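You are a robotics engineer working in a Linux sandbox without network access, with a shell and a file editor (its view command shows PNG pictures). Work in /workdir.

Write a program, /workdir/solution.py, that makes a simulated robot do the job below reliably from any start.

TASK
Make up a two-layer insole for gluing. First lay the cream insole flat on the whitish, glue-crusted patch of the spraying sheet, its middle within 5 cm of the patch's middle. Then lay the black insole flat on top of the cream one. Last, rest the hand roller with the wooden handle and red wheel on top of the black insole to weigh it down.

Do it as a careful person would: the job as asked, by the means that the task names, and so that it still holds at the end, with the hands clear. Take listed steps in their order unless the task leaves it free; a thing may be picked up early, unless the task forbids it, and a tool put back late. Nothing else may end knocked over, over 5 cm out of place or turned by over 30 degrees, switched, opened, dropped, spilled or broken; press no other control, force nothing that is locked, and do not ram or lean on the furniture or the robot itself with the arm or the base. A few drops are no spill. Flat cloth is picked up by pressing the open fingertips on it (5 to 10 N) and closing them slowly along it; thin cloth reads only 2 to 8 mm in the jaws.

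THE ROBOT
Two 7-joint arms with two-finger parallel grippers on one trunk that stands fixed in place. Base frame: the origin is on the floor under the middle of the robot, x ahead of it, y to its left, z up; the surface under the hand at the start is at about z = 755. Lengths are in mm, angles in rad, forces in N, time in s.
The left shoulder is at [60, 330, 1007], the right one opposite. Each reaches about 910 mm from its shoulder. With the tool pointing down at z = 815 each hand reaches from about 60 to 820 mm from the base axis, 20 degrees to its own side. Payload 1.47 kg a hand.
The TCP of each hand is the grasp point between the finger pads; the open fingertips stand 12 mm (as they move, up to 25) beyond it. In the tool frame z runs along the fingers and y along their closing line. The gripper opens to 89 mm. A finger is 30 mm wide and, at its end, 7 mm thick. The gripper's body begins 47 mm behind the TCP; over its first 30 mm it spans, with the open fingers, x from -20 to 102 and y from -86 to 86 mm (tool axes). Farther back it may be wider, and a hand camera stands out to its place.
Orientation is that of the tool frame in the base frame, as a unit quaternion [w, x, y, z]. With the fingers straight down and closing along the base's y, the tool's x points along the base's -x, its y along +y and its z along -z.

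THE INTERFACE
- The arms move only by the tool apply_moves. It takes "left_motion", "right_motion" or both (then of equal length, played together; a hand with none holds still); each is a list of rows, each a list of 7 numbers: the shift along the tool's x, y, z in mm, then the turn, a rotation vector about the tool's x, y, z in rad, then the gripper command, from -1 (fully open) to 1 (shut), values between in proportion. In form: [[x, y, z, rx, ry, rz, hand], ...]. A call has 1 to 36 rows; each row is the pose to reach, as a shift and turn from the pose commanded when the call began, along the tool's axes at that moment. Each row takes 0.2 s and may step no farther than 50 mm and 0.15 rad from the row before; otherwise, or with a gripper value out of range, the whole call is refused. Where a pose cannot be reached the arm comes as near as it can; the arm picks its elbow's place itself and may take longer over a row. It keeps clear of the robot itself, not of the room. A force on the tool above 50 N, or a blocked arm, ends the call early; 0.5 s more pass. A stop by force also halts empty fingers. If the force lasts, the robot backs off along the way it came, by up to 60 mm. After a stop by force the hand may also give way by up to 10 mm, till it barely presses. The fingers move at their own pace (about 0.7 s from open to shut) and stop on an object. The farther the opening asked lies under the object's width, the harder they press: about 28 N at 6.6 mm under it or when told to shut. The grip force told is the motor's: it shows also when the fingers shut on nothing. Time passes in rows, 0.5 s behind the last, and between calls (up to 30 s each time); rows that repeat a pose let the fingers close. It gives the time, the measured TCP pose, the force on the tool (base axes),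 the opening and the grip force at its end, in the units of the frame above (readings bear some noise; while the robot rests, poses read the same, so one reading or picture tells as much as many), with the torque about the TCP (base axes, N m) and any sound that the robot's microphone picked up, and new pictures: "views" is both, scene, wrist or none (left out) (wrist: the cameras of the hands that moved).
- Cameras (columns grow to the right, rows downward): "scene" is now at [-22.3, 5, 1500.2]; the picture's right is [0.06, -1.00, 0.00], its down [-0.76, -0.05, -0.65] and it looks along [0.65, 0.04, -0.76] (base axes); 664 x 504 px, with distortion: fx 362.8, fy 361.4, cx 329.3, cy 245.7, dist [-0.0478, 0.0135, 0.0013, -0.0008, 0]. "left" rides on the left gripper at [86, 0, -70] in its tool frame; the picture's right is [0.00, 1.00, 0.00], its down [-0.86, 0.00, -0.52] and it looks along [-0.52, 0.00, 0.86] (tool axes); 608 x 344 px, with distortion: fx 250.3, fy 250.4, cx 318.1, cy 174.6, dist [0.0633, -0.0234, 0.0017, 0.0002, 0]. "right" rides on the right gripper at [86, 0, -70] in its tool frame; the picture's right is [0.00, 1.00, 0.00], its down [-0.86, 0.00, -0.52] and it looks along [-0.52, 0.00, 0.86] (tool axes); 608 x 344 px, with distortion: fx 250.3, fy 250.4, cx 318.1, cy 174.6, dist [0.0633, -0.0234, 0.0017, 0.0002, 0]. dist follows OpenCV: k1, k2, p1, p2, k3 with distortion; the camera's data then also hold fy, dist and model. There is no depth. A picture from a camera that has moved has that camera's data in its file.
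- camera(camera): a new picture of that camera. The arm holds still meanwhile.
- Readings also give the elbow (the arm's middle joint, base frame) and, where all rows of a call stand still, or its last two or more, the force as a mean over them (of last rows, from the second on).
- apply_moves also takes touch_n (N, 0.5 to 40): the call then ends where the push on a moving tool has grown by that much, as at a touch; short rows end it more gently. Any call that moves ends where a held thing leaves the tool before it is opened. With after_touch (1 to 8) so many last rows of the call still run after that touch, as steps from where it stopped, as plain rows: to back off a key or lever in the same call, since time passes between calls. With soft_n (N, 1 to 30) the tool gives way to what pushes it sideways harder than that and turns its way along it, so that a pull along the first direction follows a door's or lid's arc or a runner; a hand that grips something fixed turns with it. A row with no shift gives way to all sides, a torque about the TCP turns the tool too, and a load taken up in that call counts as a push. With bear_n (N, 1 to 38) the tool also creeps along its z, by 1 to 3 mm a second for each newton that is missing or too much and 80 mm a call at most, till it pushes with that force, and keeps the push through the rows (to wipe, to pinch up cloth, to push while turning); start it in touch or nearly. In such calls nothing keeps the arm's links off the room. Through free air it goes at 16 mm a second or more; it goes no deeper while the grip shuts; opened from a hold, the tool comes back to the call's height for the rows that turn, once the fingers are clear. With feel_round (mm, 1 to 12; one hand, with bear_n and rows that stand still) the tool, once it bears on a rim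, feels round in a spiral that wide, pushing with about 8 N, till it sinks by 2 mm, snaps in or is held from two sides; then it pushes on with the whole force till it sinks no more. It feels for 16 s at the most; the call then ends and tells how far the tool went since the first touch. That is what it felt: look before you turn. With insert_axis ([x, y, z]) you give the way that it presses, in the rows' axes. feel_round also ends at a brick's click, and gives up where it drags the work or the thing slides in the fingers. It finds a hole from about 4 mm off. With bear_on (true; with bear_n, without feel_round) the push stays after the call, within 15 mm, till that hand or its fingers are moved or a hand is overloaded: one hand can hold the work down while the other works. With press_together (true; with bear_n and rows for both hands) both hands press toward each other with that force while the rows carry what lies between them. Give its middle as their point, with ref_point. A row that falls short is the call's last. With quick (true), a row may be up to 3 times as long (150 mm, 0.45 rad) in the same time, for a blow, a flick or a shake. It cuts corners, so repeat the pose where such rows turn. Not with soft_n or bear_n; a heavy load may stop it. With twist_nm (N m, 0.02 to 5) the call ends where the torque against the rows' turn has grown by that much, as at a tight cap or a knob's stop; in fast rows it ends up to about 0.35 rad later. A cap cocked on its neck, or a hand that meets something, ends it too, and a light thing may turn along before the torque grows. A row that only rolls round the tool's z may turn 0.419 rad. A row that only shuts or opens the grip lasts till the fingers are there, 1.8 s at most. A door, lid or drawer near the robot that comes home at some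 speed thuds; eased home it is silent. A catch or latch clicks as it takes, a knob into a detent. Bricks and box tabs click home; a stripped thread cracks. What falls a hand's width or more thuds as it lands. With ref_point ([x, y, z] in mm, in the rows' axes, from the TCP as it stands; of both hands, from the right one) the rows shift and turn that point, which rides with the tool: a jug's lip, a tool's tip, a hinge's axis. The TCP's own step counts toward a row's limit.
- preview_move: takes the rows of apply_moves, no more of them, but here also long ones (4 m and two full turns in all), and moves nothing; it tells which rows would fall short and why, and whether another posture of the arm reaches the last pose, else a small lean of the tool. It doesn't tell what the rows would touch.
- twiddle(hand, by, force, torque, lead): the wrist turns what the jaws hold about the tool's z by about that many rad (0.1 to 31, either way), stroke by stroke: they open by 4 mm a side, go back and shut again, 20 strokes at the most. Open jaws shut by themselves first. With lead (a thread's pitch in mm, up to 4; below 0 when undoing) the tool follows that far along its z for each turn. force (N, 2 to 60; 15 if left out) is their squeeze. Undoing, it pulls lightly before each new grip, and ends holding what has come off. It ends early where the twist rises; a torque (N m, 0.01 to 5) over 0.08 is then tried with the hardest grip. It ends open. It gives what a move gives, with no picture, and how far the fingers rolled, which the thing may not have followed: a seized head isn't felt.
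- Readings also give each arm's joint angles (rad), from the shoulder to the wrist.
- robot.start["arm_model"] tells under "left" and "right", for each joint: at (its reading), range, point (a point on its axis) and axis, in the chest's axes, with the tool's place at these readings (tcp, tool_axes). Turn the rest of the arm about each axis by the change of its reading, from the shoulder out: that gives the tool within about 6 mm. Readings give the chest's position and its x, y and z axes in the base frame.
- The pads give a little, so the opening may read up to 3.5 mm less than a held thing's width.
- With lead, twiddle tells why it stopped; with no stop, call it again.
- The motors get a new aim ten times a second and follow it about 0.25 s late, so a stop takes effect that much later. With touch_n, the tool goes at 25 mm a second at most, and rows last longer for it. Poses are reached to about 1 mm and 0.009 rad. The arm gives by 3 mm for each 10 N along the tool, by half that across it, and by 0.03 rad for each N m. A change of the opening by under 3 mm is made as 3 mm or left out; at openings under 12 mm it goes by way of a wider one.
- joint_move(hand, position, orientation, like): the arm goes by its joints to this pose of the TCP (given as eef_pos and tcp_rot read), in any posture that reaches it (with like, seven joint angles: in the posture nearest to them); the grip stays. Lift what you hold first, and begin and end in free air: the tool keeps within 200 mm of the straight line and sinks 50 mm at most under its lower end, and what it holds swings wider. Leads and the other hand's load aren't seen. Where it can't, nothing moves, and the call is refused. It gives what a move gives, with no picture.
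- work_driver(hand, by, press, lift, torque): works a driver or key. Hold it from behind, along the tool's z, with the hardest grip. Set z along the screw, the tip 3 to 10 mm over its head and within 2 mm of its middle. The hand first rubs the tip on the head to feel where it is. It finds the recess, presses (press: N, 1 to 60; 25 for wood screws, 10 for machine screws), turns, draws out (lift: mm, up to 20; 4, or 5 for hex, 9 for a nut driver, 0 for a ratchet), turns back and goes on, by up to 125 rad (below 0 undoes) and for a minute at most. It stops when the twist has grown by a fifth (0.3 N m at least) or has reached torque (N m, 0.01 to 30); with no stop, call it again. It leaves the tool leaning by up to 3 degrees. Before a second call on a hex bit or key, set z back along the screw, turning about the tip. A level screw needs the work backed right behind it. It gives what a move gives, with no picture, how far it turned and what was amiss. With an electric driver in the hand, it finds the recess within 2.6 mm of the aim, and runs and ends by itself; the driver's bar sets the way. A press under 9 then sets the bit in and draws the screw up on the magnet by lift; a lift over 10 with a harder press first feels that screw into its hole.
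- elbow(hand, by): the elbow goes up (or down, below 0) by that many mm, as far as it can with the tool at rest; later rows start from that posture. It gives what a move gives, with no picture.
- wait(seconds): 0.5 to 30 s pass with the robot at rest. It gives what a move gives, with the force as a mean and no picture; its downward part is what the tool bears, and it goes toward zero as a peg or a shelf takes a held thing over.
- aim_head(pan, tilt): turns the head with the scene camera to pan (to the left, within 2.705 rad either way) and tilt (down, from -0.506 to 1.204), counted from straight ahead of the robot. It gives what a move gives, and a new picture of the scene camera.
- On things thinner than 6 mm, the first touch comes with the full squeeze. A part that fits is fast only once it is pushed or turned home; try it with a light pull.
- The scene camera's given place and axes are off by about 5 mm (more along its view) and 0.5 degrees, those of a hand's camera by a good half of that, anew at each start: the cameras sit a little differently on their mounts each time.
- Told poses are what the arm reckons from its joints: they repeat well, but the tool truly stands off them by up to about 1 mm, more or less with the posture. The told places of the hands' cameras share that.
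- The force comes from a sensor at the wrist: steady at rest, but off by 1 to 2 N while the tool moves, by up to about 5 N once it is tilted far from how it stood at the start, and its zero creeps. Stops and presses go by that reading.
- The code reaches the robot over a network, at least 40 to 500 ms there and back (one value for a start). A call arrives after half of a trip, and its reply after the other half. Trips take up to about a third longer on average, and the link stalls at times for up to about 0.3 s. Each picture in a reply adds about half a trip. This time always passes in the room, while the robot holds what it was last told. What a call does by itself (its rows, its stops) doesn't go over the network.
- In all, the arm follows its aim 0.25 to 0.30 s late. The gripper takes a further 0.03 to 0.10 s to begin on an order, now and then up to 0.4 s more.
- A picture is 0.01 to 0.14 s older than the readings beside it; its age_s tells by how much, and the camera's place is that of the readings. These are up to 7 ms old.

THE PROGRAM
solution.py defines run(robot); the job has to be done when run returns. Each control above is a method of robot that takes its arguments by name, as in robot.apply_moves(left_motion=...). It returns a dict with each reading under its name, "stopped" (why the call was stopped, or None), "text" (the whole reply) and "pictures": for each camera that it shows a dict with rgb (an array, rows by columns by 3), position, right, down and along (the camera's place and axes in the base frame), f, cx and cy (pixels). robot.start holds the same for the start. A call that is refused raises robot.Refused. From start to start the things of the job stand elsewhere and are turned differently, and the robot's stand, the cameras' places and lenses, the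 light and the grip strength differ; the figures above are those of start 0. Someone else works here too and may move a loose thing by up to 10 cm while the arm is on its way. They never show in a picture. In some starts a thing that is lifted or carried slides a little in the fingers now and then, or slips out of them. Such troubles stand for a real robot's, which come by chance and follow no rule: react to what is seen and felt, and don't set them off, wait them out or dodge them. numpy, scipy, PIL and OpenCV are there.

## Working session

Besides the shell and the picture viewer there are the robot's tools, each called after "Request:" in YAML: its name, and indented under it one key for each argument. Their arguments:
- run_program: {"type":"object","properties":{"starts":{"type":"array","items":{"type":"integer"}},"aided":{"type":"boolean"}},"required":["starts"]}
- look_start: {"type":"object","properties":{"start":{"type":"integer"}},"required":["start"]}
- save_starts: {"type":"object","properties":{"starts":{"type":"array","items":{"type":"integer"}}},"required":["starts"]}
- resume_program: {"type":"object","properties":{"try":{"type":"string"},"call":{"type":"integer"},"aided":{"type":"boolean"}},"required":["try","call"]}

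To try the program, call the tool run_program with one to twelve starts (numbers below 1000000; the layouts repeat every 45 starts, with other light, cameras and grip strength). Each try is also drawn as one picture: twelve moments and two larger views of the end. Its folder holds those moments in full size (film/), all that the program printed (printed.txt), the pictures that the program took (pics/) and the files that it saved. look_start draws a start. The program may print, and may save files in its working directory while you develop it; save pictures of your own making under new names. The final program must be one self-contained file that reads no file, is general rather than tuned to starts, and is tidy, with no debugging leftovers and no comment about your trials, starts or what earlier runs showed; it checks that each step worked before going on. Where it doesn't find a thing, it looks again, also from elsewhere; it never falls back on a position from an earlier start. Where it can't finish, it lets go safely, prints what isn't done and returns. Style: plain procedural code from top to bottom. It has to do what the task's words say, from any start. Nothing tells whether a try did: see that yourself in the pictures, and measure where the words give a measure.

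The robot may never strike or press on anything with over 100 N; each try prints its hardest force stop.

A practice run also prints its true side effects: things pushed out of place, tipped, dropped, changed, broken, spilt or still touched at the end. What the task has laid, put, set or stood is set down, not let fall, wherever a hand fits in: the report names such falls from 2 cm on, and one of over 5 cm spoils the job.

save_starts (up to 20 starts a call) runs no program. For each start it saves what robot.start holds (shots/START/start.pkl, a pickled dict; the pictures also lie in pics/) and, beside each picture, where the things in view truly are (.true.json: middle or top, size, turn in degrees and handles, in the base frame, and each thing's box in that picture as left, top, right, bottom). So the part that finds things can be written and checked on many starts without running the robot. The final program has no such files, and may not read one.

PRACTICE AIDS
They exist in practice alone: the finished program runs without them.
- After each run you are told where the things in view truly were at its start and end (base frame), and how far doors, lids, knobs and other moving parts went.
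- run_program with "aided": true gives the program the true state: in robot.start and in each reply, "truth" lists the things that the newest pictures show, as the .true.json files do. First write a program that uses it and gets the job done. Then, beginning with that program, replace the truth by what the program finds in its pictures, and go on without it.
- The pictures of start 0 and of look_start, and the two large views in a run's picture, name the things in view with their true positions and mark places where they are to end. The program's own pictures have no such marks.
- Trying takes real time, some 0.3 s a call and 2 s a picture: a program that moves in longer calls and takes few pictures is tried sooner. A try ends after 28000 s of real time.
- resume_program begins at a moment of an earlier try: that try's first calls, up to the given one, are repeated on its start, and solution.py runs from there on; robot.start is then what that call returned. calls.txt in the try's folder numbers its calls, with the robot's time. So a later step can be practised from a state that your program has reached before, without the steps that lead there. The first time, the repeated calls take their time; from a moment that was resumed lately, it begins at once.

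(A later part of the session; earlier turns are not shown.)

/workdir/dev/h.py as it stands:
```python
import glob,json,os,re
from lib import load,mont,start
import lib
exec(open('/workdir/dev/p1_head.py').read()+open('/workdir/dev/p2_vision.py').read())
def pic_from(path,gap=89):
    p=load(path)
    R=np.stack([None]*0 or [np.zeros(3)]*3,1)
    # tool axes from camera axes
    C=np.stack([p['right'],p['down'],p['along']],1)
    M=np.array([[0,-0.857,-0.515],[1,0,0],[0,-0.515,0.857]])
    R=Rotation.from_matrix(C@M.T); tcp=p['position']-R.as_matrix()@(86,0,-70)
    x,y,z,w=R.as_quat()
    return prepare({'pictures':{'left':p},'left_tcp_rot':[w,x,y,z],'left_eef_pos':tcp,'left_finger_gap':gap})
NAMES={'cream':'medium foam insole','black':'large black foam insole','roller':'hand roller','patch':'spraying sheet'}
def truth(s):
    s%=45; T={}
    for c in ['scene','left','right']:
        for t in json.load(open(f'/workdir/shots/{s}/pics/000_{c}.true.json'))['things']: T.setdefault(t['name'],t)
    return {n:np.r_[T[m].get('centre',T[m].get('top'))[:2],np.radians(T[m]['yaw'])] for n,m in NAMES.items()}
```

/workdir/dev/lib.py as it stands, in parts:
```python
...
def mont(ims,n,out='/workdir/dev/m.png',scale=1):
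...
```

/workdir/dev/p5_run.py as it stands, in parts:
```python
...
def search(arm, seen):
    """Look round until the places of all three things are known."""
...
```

```bash
cd /workdir; cat > dev/lg.sh <<'E'
#!/bin/bash
# short log
sed -E 's/ j\[[^]]*\]//' /workdir/runs/$1/log.txt | cut -c1-${2:-220}
E
chmod +x dev/lg.sh; dev/lg.sh 008_start7 | grep -v -E '^    #[0-9]+ (apply|joint)' | head -110
```

```text
LOOK  (852.9,84.7) 400
    #4 PIC  | cream [696.0, 326.0, 755.0] -3.12 t1 [752.0, 758.0] | black [631.0, 524.0, 758.0] -0.59 t0 [757.0, 760.0] | roller [409.0, 150.0, 763.0] 1.90 t0 [750.0, 777.0]
   detect roller -> None  
   detect black -> None  
   detect cream -> None  
LOOK  (728.7,536.9) 400
    #6 PIC  | cream [696.0, 326.0, 755.0] -3.12 t1 [752.0, 758.0] | black [631.0, 524.0, 758.0] -0.59 t0 [757.0, 760.0] | roller [409.0, 150.0, 763.0] 1.90 t0 [750.0, 777.0]
   detect roller -> None  
   detect black -> (632.2,529.4,5.68) err (1.2,5.4,-0.6) 
   detect cream -> (699.1,331.2,3.14) err (3.1,5.2,-0.9) 
LOOK  (411.0,138.2) 400
    #8 PIC  | cream [696.0, 326.0, 755.0] -3.12 t1 [752.0, 758.0] | black [631.0, 524.0, 758.0] -0.59 t0 [757.0, 760.0] | roller [409.0, 150.0, 763.0] 1.90 t0 [750.0, 777.0]
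   detect roller -> (413.8,152.2,1.90) err (4.8,2.2,-0.1) 
   confirm cream -> (700.4,331.1,3.16) err (4.4,5.1,0.1) q0.98 s0.77
LOOK  (700.4,331.1,3.16) 400
    #10 PIC  | cream [696.0, 326.0, 755.0] -3.12 t1 [752.0, 758.0] | black [631.0, 524.0, 758.0] -0.59 t0 [757.0, 760.0] | roller [409.0, 150.0, 763.0] 1.90 t0 [750.0, 777.0]
LOOK  (852.9,84.7) 400
    #12 PIC  | cream [696.0, 326.0, 755.0] -3.12 t1 [752.0, 758.0] | black [631.0, 524.0, 758.0] -0.59 t0 [757.0, 760.0] | roller [409.0, 150.0, 763.0] 1.90 t0 [750.0, 777.0]
   patch_middle  -> (799.0,127.5)  
LOOK  (866.5,109.0) 440
    #14 PIC  | cream [696.0, 326.0, 755.0] -3.12 t1 [752.0, 758.0] | black [631.0, 524.0, 758.0] -0.59 t0 [757.0, 760.0] | roller [409.0, 150.0, 763.0] 1.90 t0 [750.0, 777.0]
   patch_middle  -> (798.1,130.3)  
   lay_out  -> {goal:(776.2,152.8,2.90) cream:(688.7,289.6) black:(641.3,572.9) roller:(477.4,226.7)}  
OPEN_STEP {roller:(413.8,152.2,1.90) black:(632.2,529.4,5.68) cream:(700.4,331.1,3.16)} {goal:(776.2,152.8,2.90) cream:(688.7,289.6) black:(641.3,572.9) roller:(477.4,226.7)}
CARRY_OVER  {roller:(413.8,152.2,1.90) black:(632.2,529.4,5.68) cream:(700.4,331.1,3.16)} cream (776.2,152.8,2.90) (-40.0,3.00,2.98,0.50)
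    #16 PIC  | cream [696.0, 326.0, 755.0] -3.12 t1 [752.0, 758.0] | black [631.0, 524.0, 758.0] -0.59 t0 [757.0, 760.0] | roller [409.0, 150.0, 763.0] 1.90 t0 [750.0, 777.0]
   confirm cream -> (701.9,327.8,3.15) err (5.9,1.8,-0.3) q0.96 s0.67
    #18 PIC  | cream [696.0, 326.0, 755.0] -3.12 t1 [752.0, 758.0] | black [631.0, 524.0, 758.0] -0.59 t0 [757.0, 760.0] | roller [409.0, 150.0, 763.0] 1.90 t0 [750.0, 777.0]
   confirm cream -> (702.2,327.6,3.16) err (6.2,1.6,0.1) q0.93 s0.56
   touch_down  -> 756.02  
   touch_down  -> 758.30  
   stand_fingers  -> (742.3,325.4,754.1,6.14,0.50,-0.02)  
    #25 PIC  | cream [696.0, 326.0, 755.0] -3.12 t1 [752.0, 758.0] | black [631.0, 524.0, 758.0] -0.59 t0 [757.0, 760.0] | roller [409.0, 150.0, 763.0] 1.90 t0 [750.0, 777.0]
   confirm cream -> (702.0,327.4,3.16) err (6.0,1.4,-0.1) q0.86 s0.47
   carry_height  -> 771.00  
SET_DOWN  cream (776.2,152.8,2.90) (-40.0,3.00,2.98,0.50)
   touch_down  -> 756.61  
    #32 PIC  | cream [769.0, 154.0, 757.0] 2.95 t1 [755.0, 759.0] | black [631.0, 524.0, 758.0] -0.59 t0 [757.0, 760.0] | roller [409.0, 150.0, 763.0] 1.90 t0 [750.0, 777.0]
   confirm cream -> None  q0.62 s0.32
RELEASE  (814.3,140.3,756.6,5.88,0.50,0.00)
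LOOK  (776.2,152.8,2.90) 300
    #36 PIC  | cream [769.0, 154.0, 756.0] 2.95 t0 [755.0, 758.0] | black [631.0, 524.0, 758.0] -0.59 t0 [757.0, 760.0] | roller [409.0, 150.0, 763.0] 1.90 t0 [750.0, 777.0]
   confirm cream -> (775.1,154.8,2.96) err (6.1,0.8,0.7) q0.74 s1.00
OPEN_STEP {roller:(413.8,152.2,1.90) black:(632.2,529.4,5.68) cream:(775.1,154.8,2.96)} {goal:(776.2,152.8,2.90) cream:(688.7,289.6) black:(641.3,572.9) roller:(477.4,226.7)}
CARRY_OVER  {roller:(413.8,152.2,1.90) black:(632.2,529.4,5.68) cream:(775.1,154.8,2.96)} black (775.1,154.8,2.96) (-43.0,3.30,2.98,0.50)
    #39 PIC  | cream [769.0, 154.0, 756.0] 2.95 t0 [755.0, 758.0] | black [631.0, 524.0, 758.0] -0.59 t0 [757.0, 760.0] | roller [409.0, 150.0, 763.0] 1.90 t0 [750.0, 777.0]
   confirm black -> (624.8,526.6,5.67) err (-6.2,2.6,-0.9) q0.99 s0.63
    #41 PIC  | cream [769.0, 154.0, 756.0] 2.95 t0 [755.0, 758.0] | black [631.0, 524.0, 758.0] -0.59 t0 [757.0, 760.0] | roller [409.0, 150.0, 763.0] 1.90 t0 [750.0, 777.0]
   confirm black -> (625.4,526.7,5.68) err (-5.6,2.7,-0.6) q0.98 s0.53
   touch_down  -> 759.89  
   touch_down  -> 760.18  
   stand_fingers  -> (591.9,553.8,756.9,8.7,0.50,-0.00)  
    #48 PIC  | cream [769.0, 154.0, 756.0] 2.95 t0 [755.0, 758.0] | black [631.0, 524.0, 758.0] -0.59 t0 [757.0, 760.0] | roller [409.0, 150.0, 763.0] 1.90 t0 [750.0, 777.0]
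   confirm black -> (625.3,527.1,5.68) err (-5.7,3.1,-0.5) q0.94 s0.47
   carry_height  -> 771.00  
SET_DOWN  black (775.1,154.8,2.96) (-43.0,3.30,2.98,0.50)
   touch_down  -> 759.66  
    #56 PIC  | cream [769.0, 154.0, 756.0] 2.95 t0 [755.0, 758.0] | black [769.0, 157.0, 759.0] 2.98 t0 [758.0, 761.0] | roller [409.0, 150.0, 763.0] 1.90 t0 [750.0, 777.0]
   confirm black -> None  q0.71 s0.28
RELEASE  (816.8,143.8,759.7,5.94,0.50,0.00)
LOOK  (775.1,154.8,2.96) 300
    #60 PIC  | cream [769.0, 154.0, 756.0] 2.95 t0 [755.0, 758.0] | black [770.0, 156.0, 759.0] 2.98 t0 [758.0, 761.0] | roller [409.0, 150.0, 763.0] 1.90 t0 [750.0, 777.0]
   confirm black -> (776.6,158.4,2.97) err (6.6,2.4,-0.6) q0.82 s1.00
   confirm cream -> None  q0.81 s0.31
   detect cream -> None  
OPEN_STEP {roller:(413.8,152.2,1.90) black:(776.6,158.4,2.97) cream:(775.1,154.8,2.96)} {goal:(776.2,152.8,2.90) cream:(688.7,289.6) black:(641.3,572.9) roller:(477.4,226.7)}
CARRY_OVER  {roller:(413.8,152.2,1.90) black:(776.6,158.4,2.97) cream:(775.1,154.8,2.96)} roller (790.5,151.0,2.91) (62.0,0.00,3.14,0.50)
    #62 PIC  | cream [769.0, 154.0, 756.0] 2.95 t0 [755.0, 758.0] | black [770.0, 156.0, 759.0] 2.98 t0 [758.0, 761.0] | roller [409.0, 150.0, 763.0] 1.90 t0 [750.0, 777.0]
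   confirm roller -> (412.5,149.0,1.91) err (3.5,-1.0,0.3) q0.85 s1.00
    #64 PIC  | cream [769.0, 154.0, 756.0] 2.95 t0 [755.0, 758.0] | black [770.0, 156.0, 759.0] 2.98 t0 [758.0, 761.0] | roller [409.0, 150.0, 763.0] 1.90 t0 [750.0, 777.0]
   confirm roller -> (412.3,148.4,1.93) err (3.3,-1.6,1.7) q0.74 s0.94
   touch_down  -> 752.82  
   touch_down  -> 753.50  
   stand_fingers  -> (390.4,206.4,750.0,5.07,0.50,-0.01)  
    #71 PIC  | cream [769.0, 154.0, 756.0] 2.95 t0 [755.0, 758.0] | black [770.0, 156.0, 759.0] 2.98 t0 [758.0, 761.0] | roller [409.0, 150.0, 763.0] 1.90 t0 [750.0, 777.0]
   confirm roller -> (412.7,148.5,1.89) err (3.7,-1.5,-0.5) q0.82 s0.74
   carry_height  -> 774.00  
SET_DOWN  roller (790.5,151.0,2.91) (62.0,0.00,3.14,0.50)
   touch_down  -> 758.97  
    #78 PIC  | cream [982.0, 109.0, 756.0] 3.00 t0 [755.0, 758.0] | black [996.0, 108.0, 759.0] 3.04 t0 [758.0, 761.0] | roller [789.0, 151.0, 768.0] 2.91 t0 [755.0, 782.0]
   confirm roller -> (792.0,152.7,2.93) err (3.0,1.7,1.1) q0.70 s0.71
RELEASE  (730.1,165.0,759.0,6.06,0.50,0.00)
LOOK  (790.5,151.0,2.91) 300
    #82 PIC  | cream [982.0, 109.0, 756.0] 3.00 t1 [753.0, 760.0] | black [996.0, 108.0, 759.0] 3.04 t1 [756.0, 762.0] | roller [787.0, 153.0, 768.0] 2.91 t0 [755.0, 782.0]
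   confirm roller -> (789.8,156.0,2.92) err (2.8,3.0,0.3) q0.82 s1.00
   confirm black -> None  q0.18 s0.97
   detect black -> None  
   confirm cream -> None  q0.26 s0.89
   detect cream -> None  
LOOK  (852.9,84.7) 400
    #84 PIC  | cream [982.0, 109.0, 756.0] 3.00 t1 [753.0, 760.0] | black [996.0, 108.0, 759.0] 3.04 t1 [756.0, 762.0] | roller [787.0, 153.0, 768.0] 2.91 t0 [755.0, 782.0]
   confirm roller -> (788.3,157.8,2.91) err (1.3,4.8,-0.2) q0.81 s1.00
   detect black -> (998.9,111.4,3.03) err (2.9,3.4,-0.1) 
   detect cream -> None  
LOOK  (728.7,536.9) 400
    #86 PIC  | cream [982.0, 109.0, 756.0] 3.00 t1 [753.0, 760.0] | black [996.0, 108.0, 759.0] 3.04 t1 [756.0, 762.0] | roller [787.0, 153.0, 768.0] 2.91 t0 [755.0, 782.0]
   confirm roller -> (789.4,150.1,2.99) err (2.4,-2.9,4.3) q0.55 s0.96
   detect cream -> None  
LOOK  (411.0,138.2) 400
    #88 PIC  | cream [982.0, 109.0, 756.0] 3.00 t1 [753.0, 760.0] | black [996.0, 108.0, 759.0] 3.04 t1 [756.0, 762.0] | roller [787.0, 153.0, 768.0] 2.91 t0 [755.0, 782.0]
   detect cream -> None  
LOOK  (706.8,265.1) 400
    #90 PIC  | cream [982.0, 109.0, 756.0] 3.00 t1 [753.0, 760.0] | black [996.0, 108.0, 759.0] 3.04 t1 [756.0, 762.0] | roller [787.0, 153.0, 768.0] 2.91 t0 [755.0, 782.0]
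   confirm roller -> (792.4,155.6,2.92) err (5.4,2.6,0.4) q0.75 s1.00
   detect cream -> None  
LOOK  (885.9,412.9) 400
    #92 PIC  | cream [982.0, 109.0, 756.0] 3.00 t1 [753.0, 760.0] | black [996.0, 108.0, 759.0] 3.04 t1 [756.0, 762.0] | roller [787.0, 153.0, 768.0] 2.91 t0 [755.0, 782.0]
   confirm black -> (998.1,111.7,3.05) err (2.1,3.7,0.6) q0.91 s1.00
   detect cream -> None  
LOOK  (276.1,-6.59) 400
```

View /workdir/runs/008_start7/film.png

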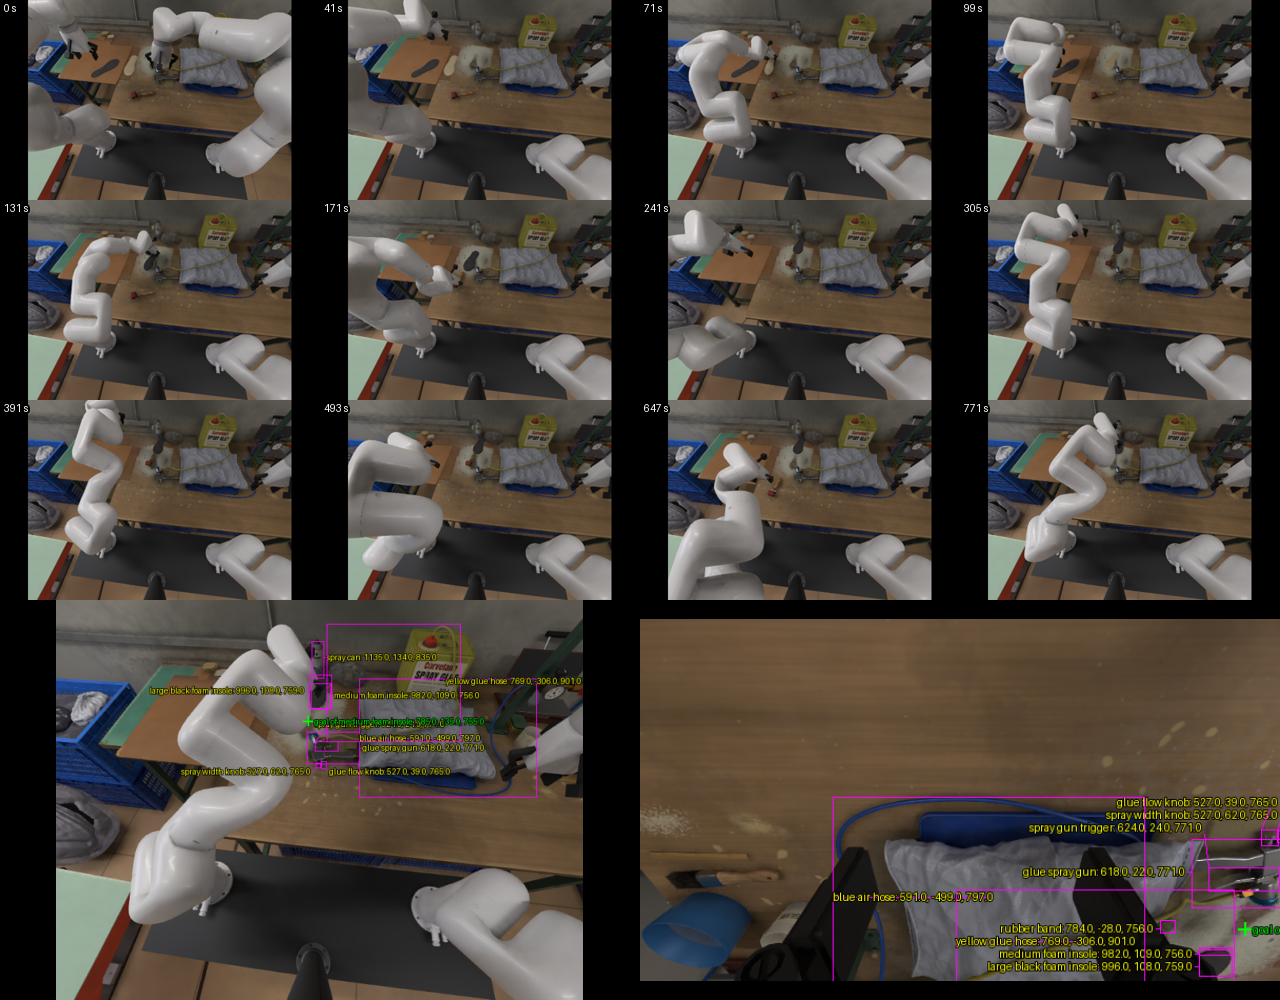

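```bash
cd /workdir; dev/lg.sh 008_start7 | grep -A22 '#71 PIC' | cut -c1-170;  grep -E 'slid|slip' runs/008_start7/*.txt | head; ls runs/008_start7;  dev/lg.sh 008_start0 | grep -v -E '^    #[0-9]+ (apply|joint)' | sed -E 's/\{roller.*\}//' | tail -n +25 | cut -c1-200 | head -150
```

```text
    #71 PIC  | cream [769.0, 154.0, 756.0] 2.95 t0 [755.0, 758.0] | black [770.0, 156.0, 759.0] 2.98 t0 [758.0, 761.0] | roller [409.0, 150.0, 763.0] 1.90 t0 [750.0, 777.
   confirm roller -> (412.7,148.5,1.89) err (3.7,-1.5,-0.5) q0.82 s0.74
    #72 apply n12 t166 [391.0, 204.3, 779.7] F[-0.6, -0.1, -0.2] gap 58.3 23.7N  
   carry_height  -> 774.00  
    #73 apply n3 t167 [393.9, 204.8, 799.9] F[-0.6, 0.3, -1.9] gap 58.3 23.1N  
    #74 apply n19 t171 [480.5, 226.5, 799.7] F[-0.5, 0.2, -2.0] gap 58.1 23.2N  
    #75 apply n18 t176 [732.9, 164.9, 800.8] F[-0.7, 0.4, -2.1] gap 58.1 22.8N  
SET_DOWN  roller (790.5,151.0,2.91) (62.0,0.00,3.14,0.50)
    #76 apply n2 t177 [733.1, 164.2, 801.0] F[-1.2, 1.0, -1.3] gap 58.1 23.0N  
    #77 apply n17 t180 [733.9, 163.7, 785.0] F[-0.3, 0.3, -0.4] gap 58.1 22.4N stopped in row 11 (left hand): the force on the tool changed by as muc 
   touch_down  -> 758.97  
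    #78 PIC  | cream [982.0, 109.0, 756.0] 3.00 t0 [755.0, 758.0] | black [996.0, 108.0, 759.0] 3.04 t0 [758.0, 761.0] | roller [789.0, 151.0, 768.0] 2.91 t0 [755.0, 782.
   confirm roller -> (792.0,152.7,2.93) err (3.0,1.7,1.1) q0.70 s0.71
RELEASE  (730.1,165.0,759.0,6.06,0.50,0.00)
    #79 apply n10 t183 [734.8, 164.6, 781.1] F[-0.3, 0.2, -0.8] gap 76.4 0.1N  
    #80 apply n4 t184 [735.0, 163.5, 847.2] F[-0.3, 0.2, -0.6] gap 76.7 0.1N  
LOOK  (790.5,151.0,2.91) 300
    #81 apply n6 t186 [723.0, 167.6, 950.0] F[-0.5, 0.1, -0.8] gap 88.8 0.0N  
    #82 PIC  | cream [982.0, 109.0, 756.0] 3.00 t1 [753.0, 760.0] | black [996.0, 108.0, 759.0] 3.04 t1 [756.0, 762.0] | roller [787.0, 153.0, 768.0] 2.91 t0 [755.0, 782.
   confirm roller -> (789.8,156.0,2.92) err (2.8,3.0,0.3) q0.82 s1.00
   confirm black -> None  q0.18 s0.97
   detect black -> None  
   confirm cream -> None  q0.26 s0.89
calls.txt
film
film.png
log.txt
pics
printed.txt
solution.py
OPEN_STEP 
CARRY_OVER   black (656.4,532.9,2.83) (-43.0,3.30,2.98,0.50)
    #16 PIC  | cream [696.0, 276.0, 755.0] -3.12 t1 [752.0, 758.0] | black [714.0, 439.0, 758.0] 1.57 t0 [757.0, 760.0] | roller [401.0, 247.0, 763.0] -2.53 t0 [750.0, 777.0]
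   confirm black -> (713.0,442.7,1.57) err (-1.0,3.7,0.2) q0.98 s0.61
    #18 PIC  | cream [696.0, 276.0, 755.0] -3.12 t1 [752.0, 758.0] | black [714.0, 439.0, 758.0] 1.57 t0 [757.0, 760.0] | roller [401.0, 247.0, 763.0] -2.53 t0 [750.0, 777.0]
   confirm black -> (713.3,443.6,1.57) err (-0.7,4.6,0.2) q0.98 s0.53
   touch_down  -> 760.22  
   touch_down  -> 759.78  
   stand_fingers  -> (710.1,400.5,756.7,4.56,0.50,-0.00)  
    #25 PIC  | cream [696.0, 276.0, 755.0] -3.12 t1 [752.0, 758.0] | black [714.0, 439.0, 758.0] 1.57 t0 [757.0, 760.0] | roller [401.0, 247.0, 763.0] -2.53 t0 [750.0, 777.0]
   confirm black -> (713.3,443.8,1.58) err (-0.7,4.8,0.3) q0.97 s0.47
   carry_height  -> 771.00  
SET_DOWN  black (656.4,532.9,2.83) (-43.0,3.30,2.98,0.50)
   touch_down  -> 758.54  
    #32 PIC  | cream [696.0, 276.0, 755.0] -3.12 t1 [752.0, 758.0] | black [660.0, 532.0, 759.0] 2.83 t0 [757.0, 760.0] | roller [401.0, 247.0, 763.0] -2.53 t0 [750.0, 777.0]
   confirm black -> None  q0.49 s0.30
RELEASE  (696.4,516.6,758.5,5.81,0.50,0.00)
LOOK  (656.4,532.9,2.83) 300
    #36 PIC  | cream [696.0, 276.0, 755.0] -3.12 t1 [752.0, 758.0] | black [660.0, 532.0, 758.0] 2.81 t0 [757.0, 760.0] | roller [401.0, 247.0, 763.0] -2.53 t0 [750.0, 777.0]
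   confirm black -> (657.2,530.2,2.81) err (-2.8,-1.8,-0.1) q0.99 s1.00
   confirm cream -> (692.6,279.6,3.17) err (-3.4,3.6,0.7) q0.95 s0.87
OPEN_STEP 
CARRY_OVER   cream (770.9,101.8,2.83) (-40.0,3.00,2.98,0.50)
    #38 PIC  | cream [696.0, 276.0, 755.0] -3.12 t1 [752.0, 758.0] | black [660.0, 532.0, 758.0] 2.81 t0 [757.0, 760.0] | roller [401.0, 247.0, 763.0] -2.53 t0 [750.0, 777.0]
   confirm cream -> (692.5,275.9,3.16) err (-3.5,-0.1,0.3) q0.97 s0.66
    #40 PIC  | cream [696.0, 276.0, 755.0] -3.12 t1 [752.0, 758.0] | black [660.0, 532.0, 758.0] 2.81 t0 [757.0, 760.0] | roller [401.0, 247.0, 763.0] -2.53 t0 [750.0, 777.0]
   confirm cream -> (692.2,275.6,3.16) err (-3.8,-0.4,0.3) q0.96 s0.56
   touch_down  -> 756.11  
   touch_down  -> 758.02  
   stand_fingers  -> (732.2,273.5,754.0,6.15,0.50,-0.02)  
    #47 PIC  | cream [696.0, 276.0, 755.0] -3.12 t1 [752.0, 758.0] | black [660.0, 532.0, 758.0] 2.81 t0 [757.0, 760.0] | roller [401.0, 247.0, 763.0] -2.53 t0 [750.0, 777.0]
   confirm cream -> (691.5,275.5,3.16) err (-4.5,-0.5,0.2) q0.86 s0.48
   carry_height  -> 771.00  
SET_DOWN  cream (770.9,101.8,2.83) (-40.0,3.00,2.98,0.50)
   touch_down  -> 756.23  
    #54 PIC  | cream [773.0, 100.0, 757.0] 2.84 t0 [755.0, 758.0] | black [660.0, 532.0, 758.0] 2.81 t0 [757.0, 760.0] | roller [401.0, 247.0, 763.0] -2.53 t0 [750.0, 777.0]
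   confirm cream -> None  q0.47 s0.35
RELEASE  (808.0,86.7,756.2,5.81,0.50,0.00)
LOOK  (770.9,101.8,2.83) 300
    #58 PIC  | cream [773.0, 100.0, 756.0] 2.84 t0 [755.0, 758.0] | black [660.0, 532.0, 758.0] 2.81 t0 [757.0, 760.0] | roller [401.0, 247.0, 763.0] -2.53 t0 [750.0, 777.0]
   confirm cream -> (769.9,101.1,2.86) err (-3.1,1.1,0.6) q0.94 s1.00
OPEN_STEP 
CARRY_OVER   black (769.9,101.1,2.86) (-43.0,3.30,2.98,0.50)
    #60 PIC  | cream [773.0, 100.0, 756.0] 2.84 t0 [755.0, 758.0] | black [660.0, 532.0, 758.0] 2.81 t0 [757.0, 760.0] | roller [401.0, 247.0, 763.0] -2.53 t0 [750.0, 777.0]
   confirm black -> (657.1,532.9,2.81) err (-2.9,0.9,0.2) q0.99 s0.62
    #62 PIC  | cream [773.0, 100.0, 756.0] 2.84 t0 [755.0, 758.0] | black [660.0, 532.0, 758.0] 2.81 t0 [757.0, 760.0] | roller [401.0, 247.0, 763.0] -2.53 t0 [750.0, 777.0]
   confirm black -> (656.5,533.0,2.81) err (-3.5,1.0,0.2) q0.99 s0.53
   touch_down  -> 760.20  
   touch_down  -> 760.13  
   stand_fingers  -> (696.1,516.0,756.9,5.79,0.50,-0.00)  
    #69 PIC  | cream [773.0, 100.0, 756.0] 2.84 t0 [755.0, 758.0] | black [660.0, 532.0, 758.0] 2.81 t0 [757.0, 760.0] | roller [401.0, 247.0, 763.0] -2.53 t0 [750.0, 777.0]
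   confirm black -> (656.4,533.4,2.81) err (-3.6,1.4,0.1) q0.98 s0.46
   carry_height  -> 771.00  
SET_DOWN  black (769.9,101.1,2.86) (-43.0,3.30,2.98,0.50)
   touch_down  -> 759.44  
    #76 PIC  | cream [773.0, 100.0, 756.0] 2.84 t0 [755.0, 758.0] | black [773.0, 100.0, 759.0] 2.84 t0 [758.0, 761.0] | roller [401.0, 247.0, 763.0] -2.53 t0 [750.0, 777.0]
   confirm black -> None  q0.53 s0.29
RELEASE  (810.2,85.8,759.4,5.84,0.50,0.00)
LOOK  (769.9,101.1,2.86) 300
    #80 PIC  | cream [773.0, 100.0, 756.0] 2.84 t0 [755.0, 758.0] | black [773.0, 100.0, 759.0] 2.84 t0 [758.0, 761.0] | roller [401.0, 247.0, 763.0] -2.53 t0 [750.0, 777.0]
   confirm black -> (769.7,101.0,2.84) err (-3.3,1.0,0.0) q0.98 s1.00
   confirm cream -> None  q0.54 s0.22
   detect cream -> None  
OPEN_STEP 
CARRY_OVER   roller (782.6,91.8,2.78) (62.0,0.00,3.14,0.20)
    #82 PIC  | cream [773.0, 100.0, 756.0] 2.84 t0 [755.0, 758.0] | black [773.0, 100.0, 759.0] 2.84 t0 [758.0, 761.0] | roller [401.0, 247.0, 763.0] -2.53 t0 [750.0, 777.0]
   confirm roller -> (395.1,244.3,3.76) err (-5.9,-2.7,0.4) q0.87 s0.93
    #84 PIC  | cream [773.0, 100.0, 756.0] 2.84 t0 [755.0, 758.0] | black [773.0, 100.0, 759.0] 2.84 t0 [758.0, 761.0] | roller [401.0, 247.0, 763.0] -2.53 t0 [750.0, 777.0]
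   confirm roller -> (396.0,243.6,3.74) err (-5.0,-3.4,-0.8) q0.78 s0.87
   touch_down  -> 753.32  
   touch_down  -> 753.35  
   stand_fingers  -> (344.7,208.8,750.1,6.88,0.20,-0.00)  
    #91 PIC  | cream [773.0, 100.0, 756.0] 2.84 t0 [755.0, 758.0] | black [773.0, 100.0, 759.0] 2.84 t0 [758.0, 761.0] | roller [401.0, 247.0, 763.0] -2.53 t0 [750.0, 777.0]
   confirm roller -> (397.1,243.9,3.76) err (-3.9,-3.1,0.6) q0.62 s0.78
   carry_height  -> 774.00  
SET_DOWN  roller (782.6,91.8,2.78) (62.0,0.00,3.14,0.20)
   touch_down  -> 761.87  
    #98 PIC  | cream [796.0, 92.0, 756.0] 2.90 t0 [755.0, 758.0] | black [964.0, 53.0, 758.0] 2.98 t1 [753.0, 763.0] | roller [788.0, 91.0, 774.0] 2.81 t2 [758.0, 790.0]
   confirm roller -> (782.8,94.3,2.84) err (-5.2,3.3,1.8) q0.69 s0.68
   touch_down  -> 761.87  
    #102 PIC  | cream [796.0, 92.0, 756.0] 2.90 t0 [755.0, 758.0] | black [964.0, 53.0, 758.0] 2.98 t1 [753.0, 763.0] | roller [787.0, 87.0, 774.0] 2.76 t2 [758.0, 790.0]
   confirm roller -> (781.9,89.9,2.78) err (-5.1,2.9,1.1) q0.67 s0.68
RELEASE  (725.3,113.8,761.9,-0.41,0.20,0.00)
LOOK  (782.6,91.8,2.78) 300
    #106 PIC  | cream [796.0, 92.0, 756.0] 2.90 t0 [755.0, 758.0] | black [963.0, 53.0, 758.0] 2.98 t1 [753.0, 763.0] | roller [788.0, 88.0, 774.0] 2.76 t2 [758.0, 790.0]
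   confirm roller -> (785.1,90.6,2.77) err (-2.9,2.6,0.7) q0.87 s1.00
   confirm black -> None  q0.42 s1.00
   detect black -> None  
   confirm cream -> None  q0.68 s0.97
   detect cream -> None  
LOOK  (852.9,84.7) 400
    #108 PIC  | cream [796.0, 92.0, 756.0] 2.90 t0 [755.0, 758.0] | black [963.0, 53.0, 758.0] 2.98 t1 [753.0, 763.0] | roller [788.0, 88.0, 774.0] 2.76 t2 [758.0, 790.0]
   confirm roller -> (783.6,90.5,2.78) err (-4.4,2.5,1.2) q0.85 s1.00
   detect black -> (958.8,55.5,2.99) err (-4.2,2.5,0.2) 
   detect cream -> (792.9,93.2,2.89) err (-3.1,1.2,-0.4) 
OPEN_STEP 
CARRY_OVER   roller (469.4,198.6,2.83) (62.0,0.00,3.14,0.35)
    #110 PIC  | cream [796.0, 92.0, 756.0] 2.90 t0 [755.0, 758.0] | black [963.0, 53.0, 758.0] 2.98 t1 [753.0, 763.0] | roller [788.0, 88.0, 774.0] 2.76 t2 [758.0, 790.0]
   confirm roller -> (780.2,92.3,2.78) err (-7.8,4.3,1.0) q0.79 s1.00
    #112 PIC  | cream [796.0, 92.0, 756.0] 2.90 t0 [755.0, 758.0] | black [963.0, 53.0, 758.0] 2.98 t1 [753.0, 763.0] | roller [788.0, 88.0, 774.0] 2.76 t2 [758.0, 790.0]
   confirm roller -> (779.9,92.1,2.80) err (-8.1,4.1,2.3) q0.69 s0.90
   touch_down  -> 759.85  
   touch_down  -> 760.99  
   stand_fingers  -> (721.6,113.0,757.1,5.94,0.35,-0.01)  
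    #119 PIC  | cream [796.0, 92.0, 756.0] 2.90 t0 [755.0, 758.0] | black [963.0, 53.0, 758.0] 2.98 t1 [753.0, 763.0] | roller [788.0, 88.0, 774.0] 2.76 t2 [758.0, 790.0]
   confirm roller -> (784.8,91.1,2.75) err (-3.2,3.1,-0.4) q0.68 s0.83
  !! carry_over it is not where it was seen
LET_GO 
RELEASE  (722.1,113.0,760.3,-0.34,0.35,-0.01)
LOOK  (722.1,113.3) 300
    #122 PIC  | cream [796.0, 92.0, 756.0] 2.90 t0 [755.0, 758.0] | black [963.0, 53.0, 758.0] 2.98 t1 [753.0, 763.0] | roller [788.0, 88.0, 774.0] 2.76 t2 [758.0, 790.0]
   detect roller -> (785.8,90.7,2.77) err (-2.2,2.7,0.8) 
   confirm cream -> None  q0.81 s0.82
   detect cream -> None  
LOOK  (852.9,84.7) 400
    #124 PIC  | cream [796.0, 92.0, 756.0] 2.90 t0 [755.0, 758.0] | black [963.0, 53.0, 758.0] 2.98 t1 [753.0, 763.0] | roller [788.0, 88.0, 774.0] 2.76 t2 [758.0, 790.0]
   confirm roller -> (783.7,90.5,2.78) err (-4.3,2.5,1.2) q0.84 s1.00
   confirm black -> (959.2,55.5,2.99) err (-3.8,2.5,0.1) q0.97 s0.85
   detect cream -> (793.2,92.8,2.89) err (-2.8,0.8,-0.5) 
OPEN_STEP 
CARRY_OVER   roller (469.4,198.6,2.83) (62.0,0.00,3.14,0.50)
    #126 PIC  | cream [796.0, 92.0, 756.0] 2.90 t0 [755.0, 758.0] | black [963.0, 53.0, 758.0] 2.98 t1 [753.0, 763.0] | roller [788.0, 88.0, 774.0] 2.76 t2 [758.0, 790.0]
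   confirm roller -> (782.3,91.7,2.78) err (-5.7,3.7,1.1) q0.81 s1.00
    #128 PIC  | cream [796.0, 92.0, 756.0] 2.90 t0 [755.0, 758.0] | black [963.0, 53.0, 758.0] 2.98 t1 [753.0, 763.0] | roller [788.0, 88.0, 774.0] 2.76 t2 [758.0, 790.0]
   confirm roller -> (781.3,91.9,2.78) err (-6.7,3.9,1.2) q0.77 s0.96
   touch_down  -> 758.31  
   touch_down  -> 760.81  
   stand_fingers  -> (723.4,114.0,756.3,5.92,0.50,-0.03)  
    #135 PIC  | cream [796.0, 92.0, 756.0] 2.90 t0 [755.0, 758.0] | black [964.0, 54.0, 758.0] 2.98 t1 [754.0, 763.0] | roller [788.0, 88.0, 774.0] 2.78 t2 [758.0, 790.0]
   confirm roller -> (785.8,89.7,2.76) err (-2.2,1.7,-0.7) q0.68 s0.87
   carry_height  -> 774.00  
SET_DOWN  roller (469.4,198.6,2.83) (62.0,0.00,3.14,0.50)
   touch_down  -> 752.04  
    #142 PIC  | cream [796.0, 92.0, 756.0] 2.90 t0 [755.0, 758.0] | black [964.0, 54.0, 758.0] 2.98 t2 [753.0, 763.0] | roller [476.0, 196.0, 767.0] 2.84 t3 [750.0, 785.0]
   confirm roller -> (470.6,198.5,2.85) err (-5.4,2.5,0.0) q0.83 s0.70
RELEASE  (410.4,217.5,752.0,5.97,0.50,0.00)
LOOK  (469.4,198.6,2.83) 300
    #146 PIC  | cream [796.0, 92.0, 756.0] 2.90 t0 [755.0, 758.0] | black [964.0, 54.0, 758.0] 2.98 t2 [753.0, 763.0] | roller [476.0, 198.0, 767.0] 2.84 t3 [750.0, 785.0]
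   confirm roller -> (473.5,200.5,2.85) err (-2.5,2.5,0.5) q0.85 s1.00
OPEN_STEP 
DRAG_NEARER   black
    #149 PIC  | cream [796.0, 92.0, 756.0] 2.90 t0 [755.0, 758.0] | black [964.0, 54.0, 758.0] 2.98 t2 [753.0, 763.0] | roller [476.0, 198.0, 767.0] 2.84 t3 [750.0, 785.0]
   confirm black -> (961.4,55.1,2.99) err (-2.6,1.1,0.2) q0.94 s0.58
   touch_down  -> 761.68  
RELEASE  (786.0,117.0,759.7,-0.30,0.80,0.00)
LOOK  (785.5,117.7) 300
    #154 PIC  | cream [723.0, 114.0, 756.0] 2.90 t0 [755.0, 758.0] | black [889.0, 78.0, 758.0] 3.00 t1 [754.0, 763.0] | roller [476.0, 198.0, 767.0] 2.84 t3 [750.0, 785.0]
   detect black -> (885.3,79.5,3.00) err (-3.7,1.5,-0.0) 
   confirm cream -> None  q0.17 s0.48
   detect cream -> (720.6,114.3,2.90) err (-2.4,0.3,0.4) 
```

```bash
cd /workdir/dev; ls ../runs/008_start0/pics | head -30 | tr '\n' ' '; cat > t2.py <<'E'
from h import *
import sys
fs=[('008_start0',32,57),('008_start0',54,52),('008_start0',76,57),('008_start7',56,57),('008_start7',78,58),('008_start0',98,58),('008_start7',71,82),('008_start0',119,82)]
ims=[]
for r,n,g in fs:
    f=glob.glob(f'../runs/{r}/pics/{n:03d}_left.png')
    if not f: print('no',r,n); continue
    p=pic_from(f[0],g); im=np.uint8(np.clip(p['rgb']*1.5,0,255)); 
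    e=cv2.Canny(p['free']*255,50,100)>0; im[e]=(0,255,0); ims.append(im)
mont(ims,2,scale=1.3)
E
python t2.py
```

```text
000_left.json 000_left.png 000_right.json 000_right.png 000_scene.json 000_scene.png 005_left.json 005_left.png 009_left.json 009_left.png 012_left.json 012_left.png 015_left.json 015_left.png 017_left.json 017_left.png 020_left.json 020_left.png 023_left.json 023_left.png 025_left.json 025_left.png 034_left.json 034_left.png 044_left.json 044_left.png 049_left.json 049_left.png 052_left.json 052_left.png no 008_start0 32
no 008_start0 76
no 008_start7 56
no 008_start0 98
no 008_start7 71
no 008_start0 119
```

View /workdir/dev/m.png

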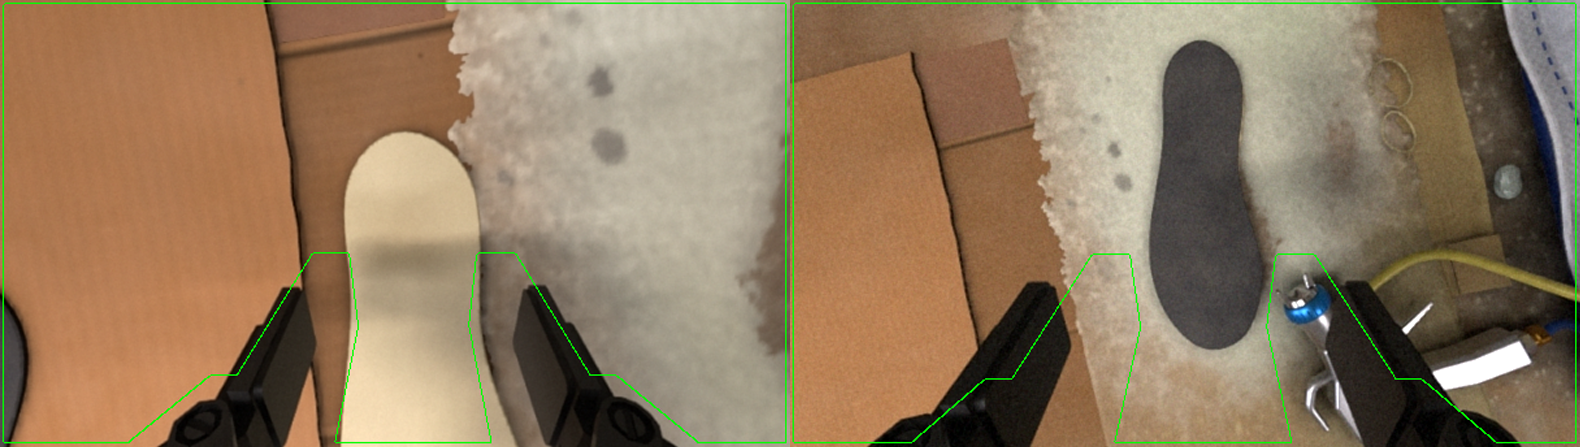

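```bash
cd /workdir/dev; cat >> h.py <<'E'
def run_pics(r):
    """call number -> (file, gap, truth dict)"""
    files=sorted(glob.glob(f'/workdir/runs/{r}/pics/*_left.png'),key=lambda f:int(os.path.basename(f).split('_')[0]))[1:]
    out={}; gap=89; k=0
    for l in open(f'/workdir/runs/{r}/log.txt'):
        m=re.search(r' gap ([\d.]+)',l)
        if m: gap=float(m[1])
        m=re.match(r'\s+#(\d+) PIC',l)
        if m and k<len(files):
            T={a:np.array([float(x),float(y),float(t),float(z)]) for a,x,y,z,t in re.findall(r'\| (\w+) \[([-\d.]+), ([-\d.]+), ([-\d.]+)\] ([-\d.]+)',l)}
            out[int(m[1])]=(files[k],gap,T); k+=1
    return out
def show(items,n=2,scale=1.3,gain=1.4):
    ims=[]
    for r,c in items:
        f,g,T=run_pics(r)[c]
        p=pic_from(f,g); im=np.uint8(np.clip(p['rgb']*gain,0,255))
        im[cv2.Canny(p['free']*255,50,100)>0]=(0,255,0)
        cv2.putText(im,f'{r} #{c}',(8,18),0,0.5,(255,255,0),1); ims.append(im)
    mont(ims,n,scale=scale)
E
python -c "
from h import *
show([('008_start0',32),('008_start0',54),('008_start0',76),('008_start7',56),('008_start7',78),('008_start0',98),('008_start7',71),('008_start0',119)])"
```

```text
(no output)
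```

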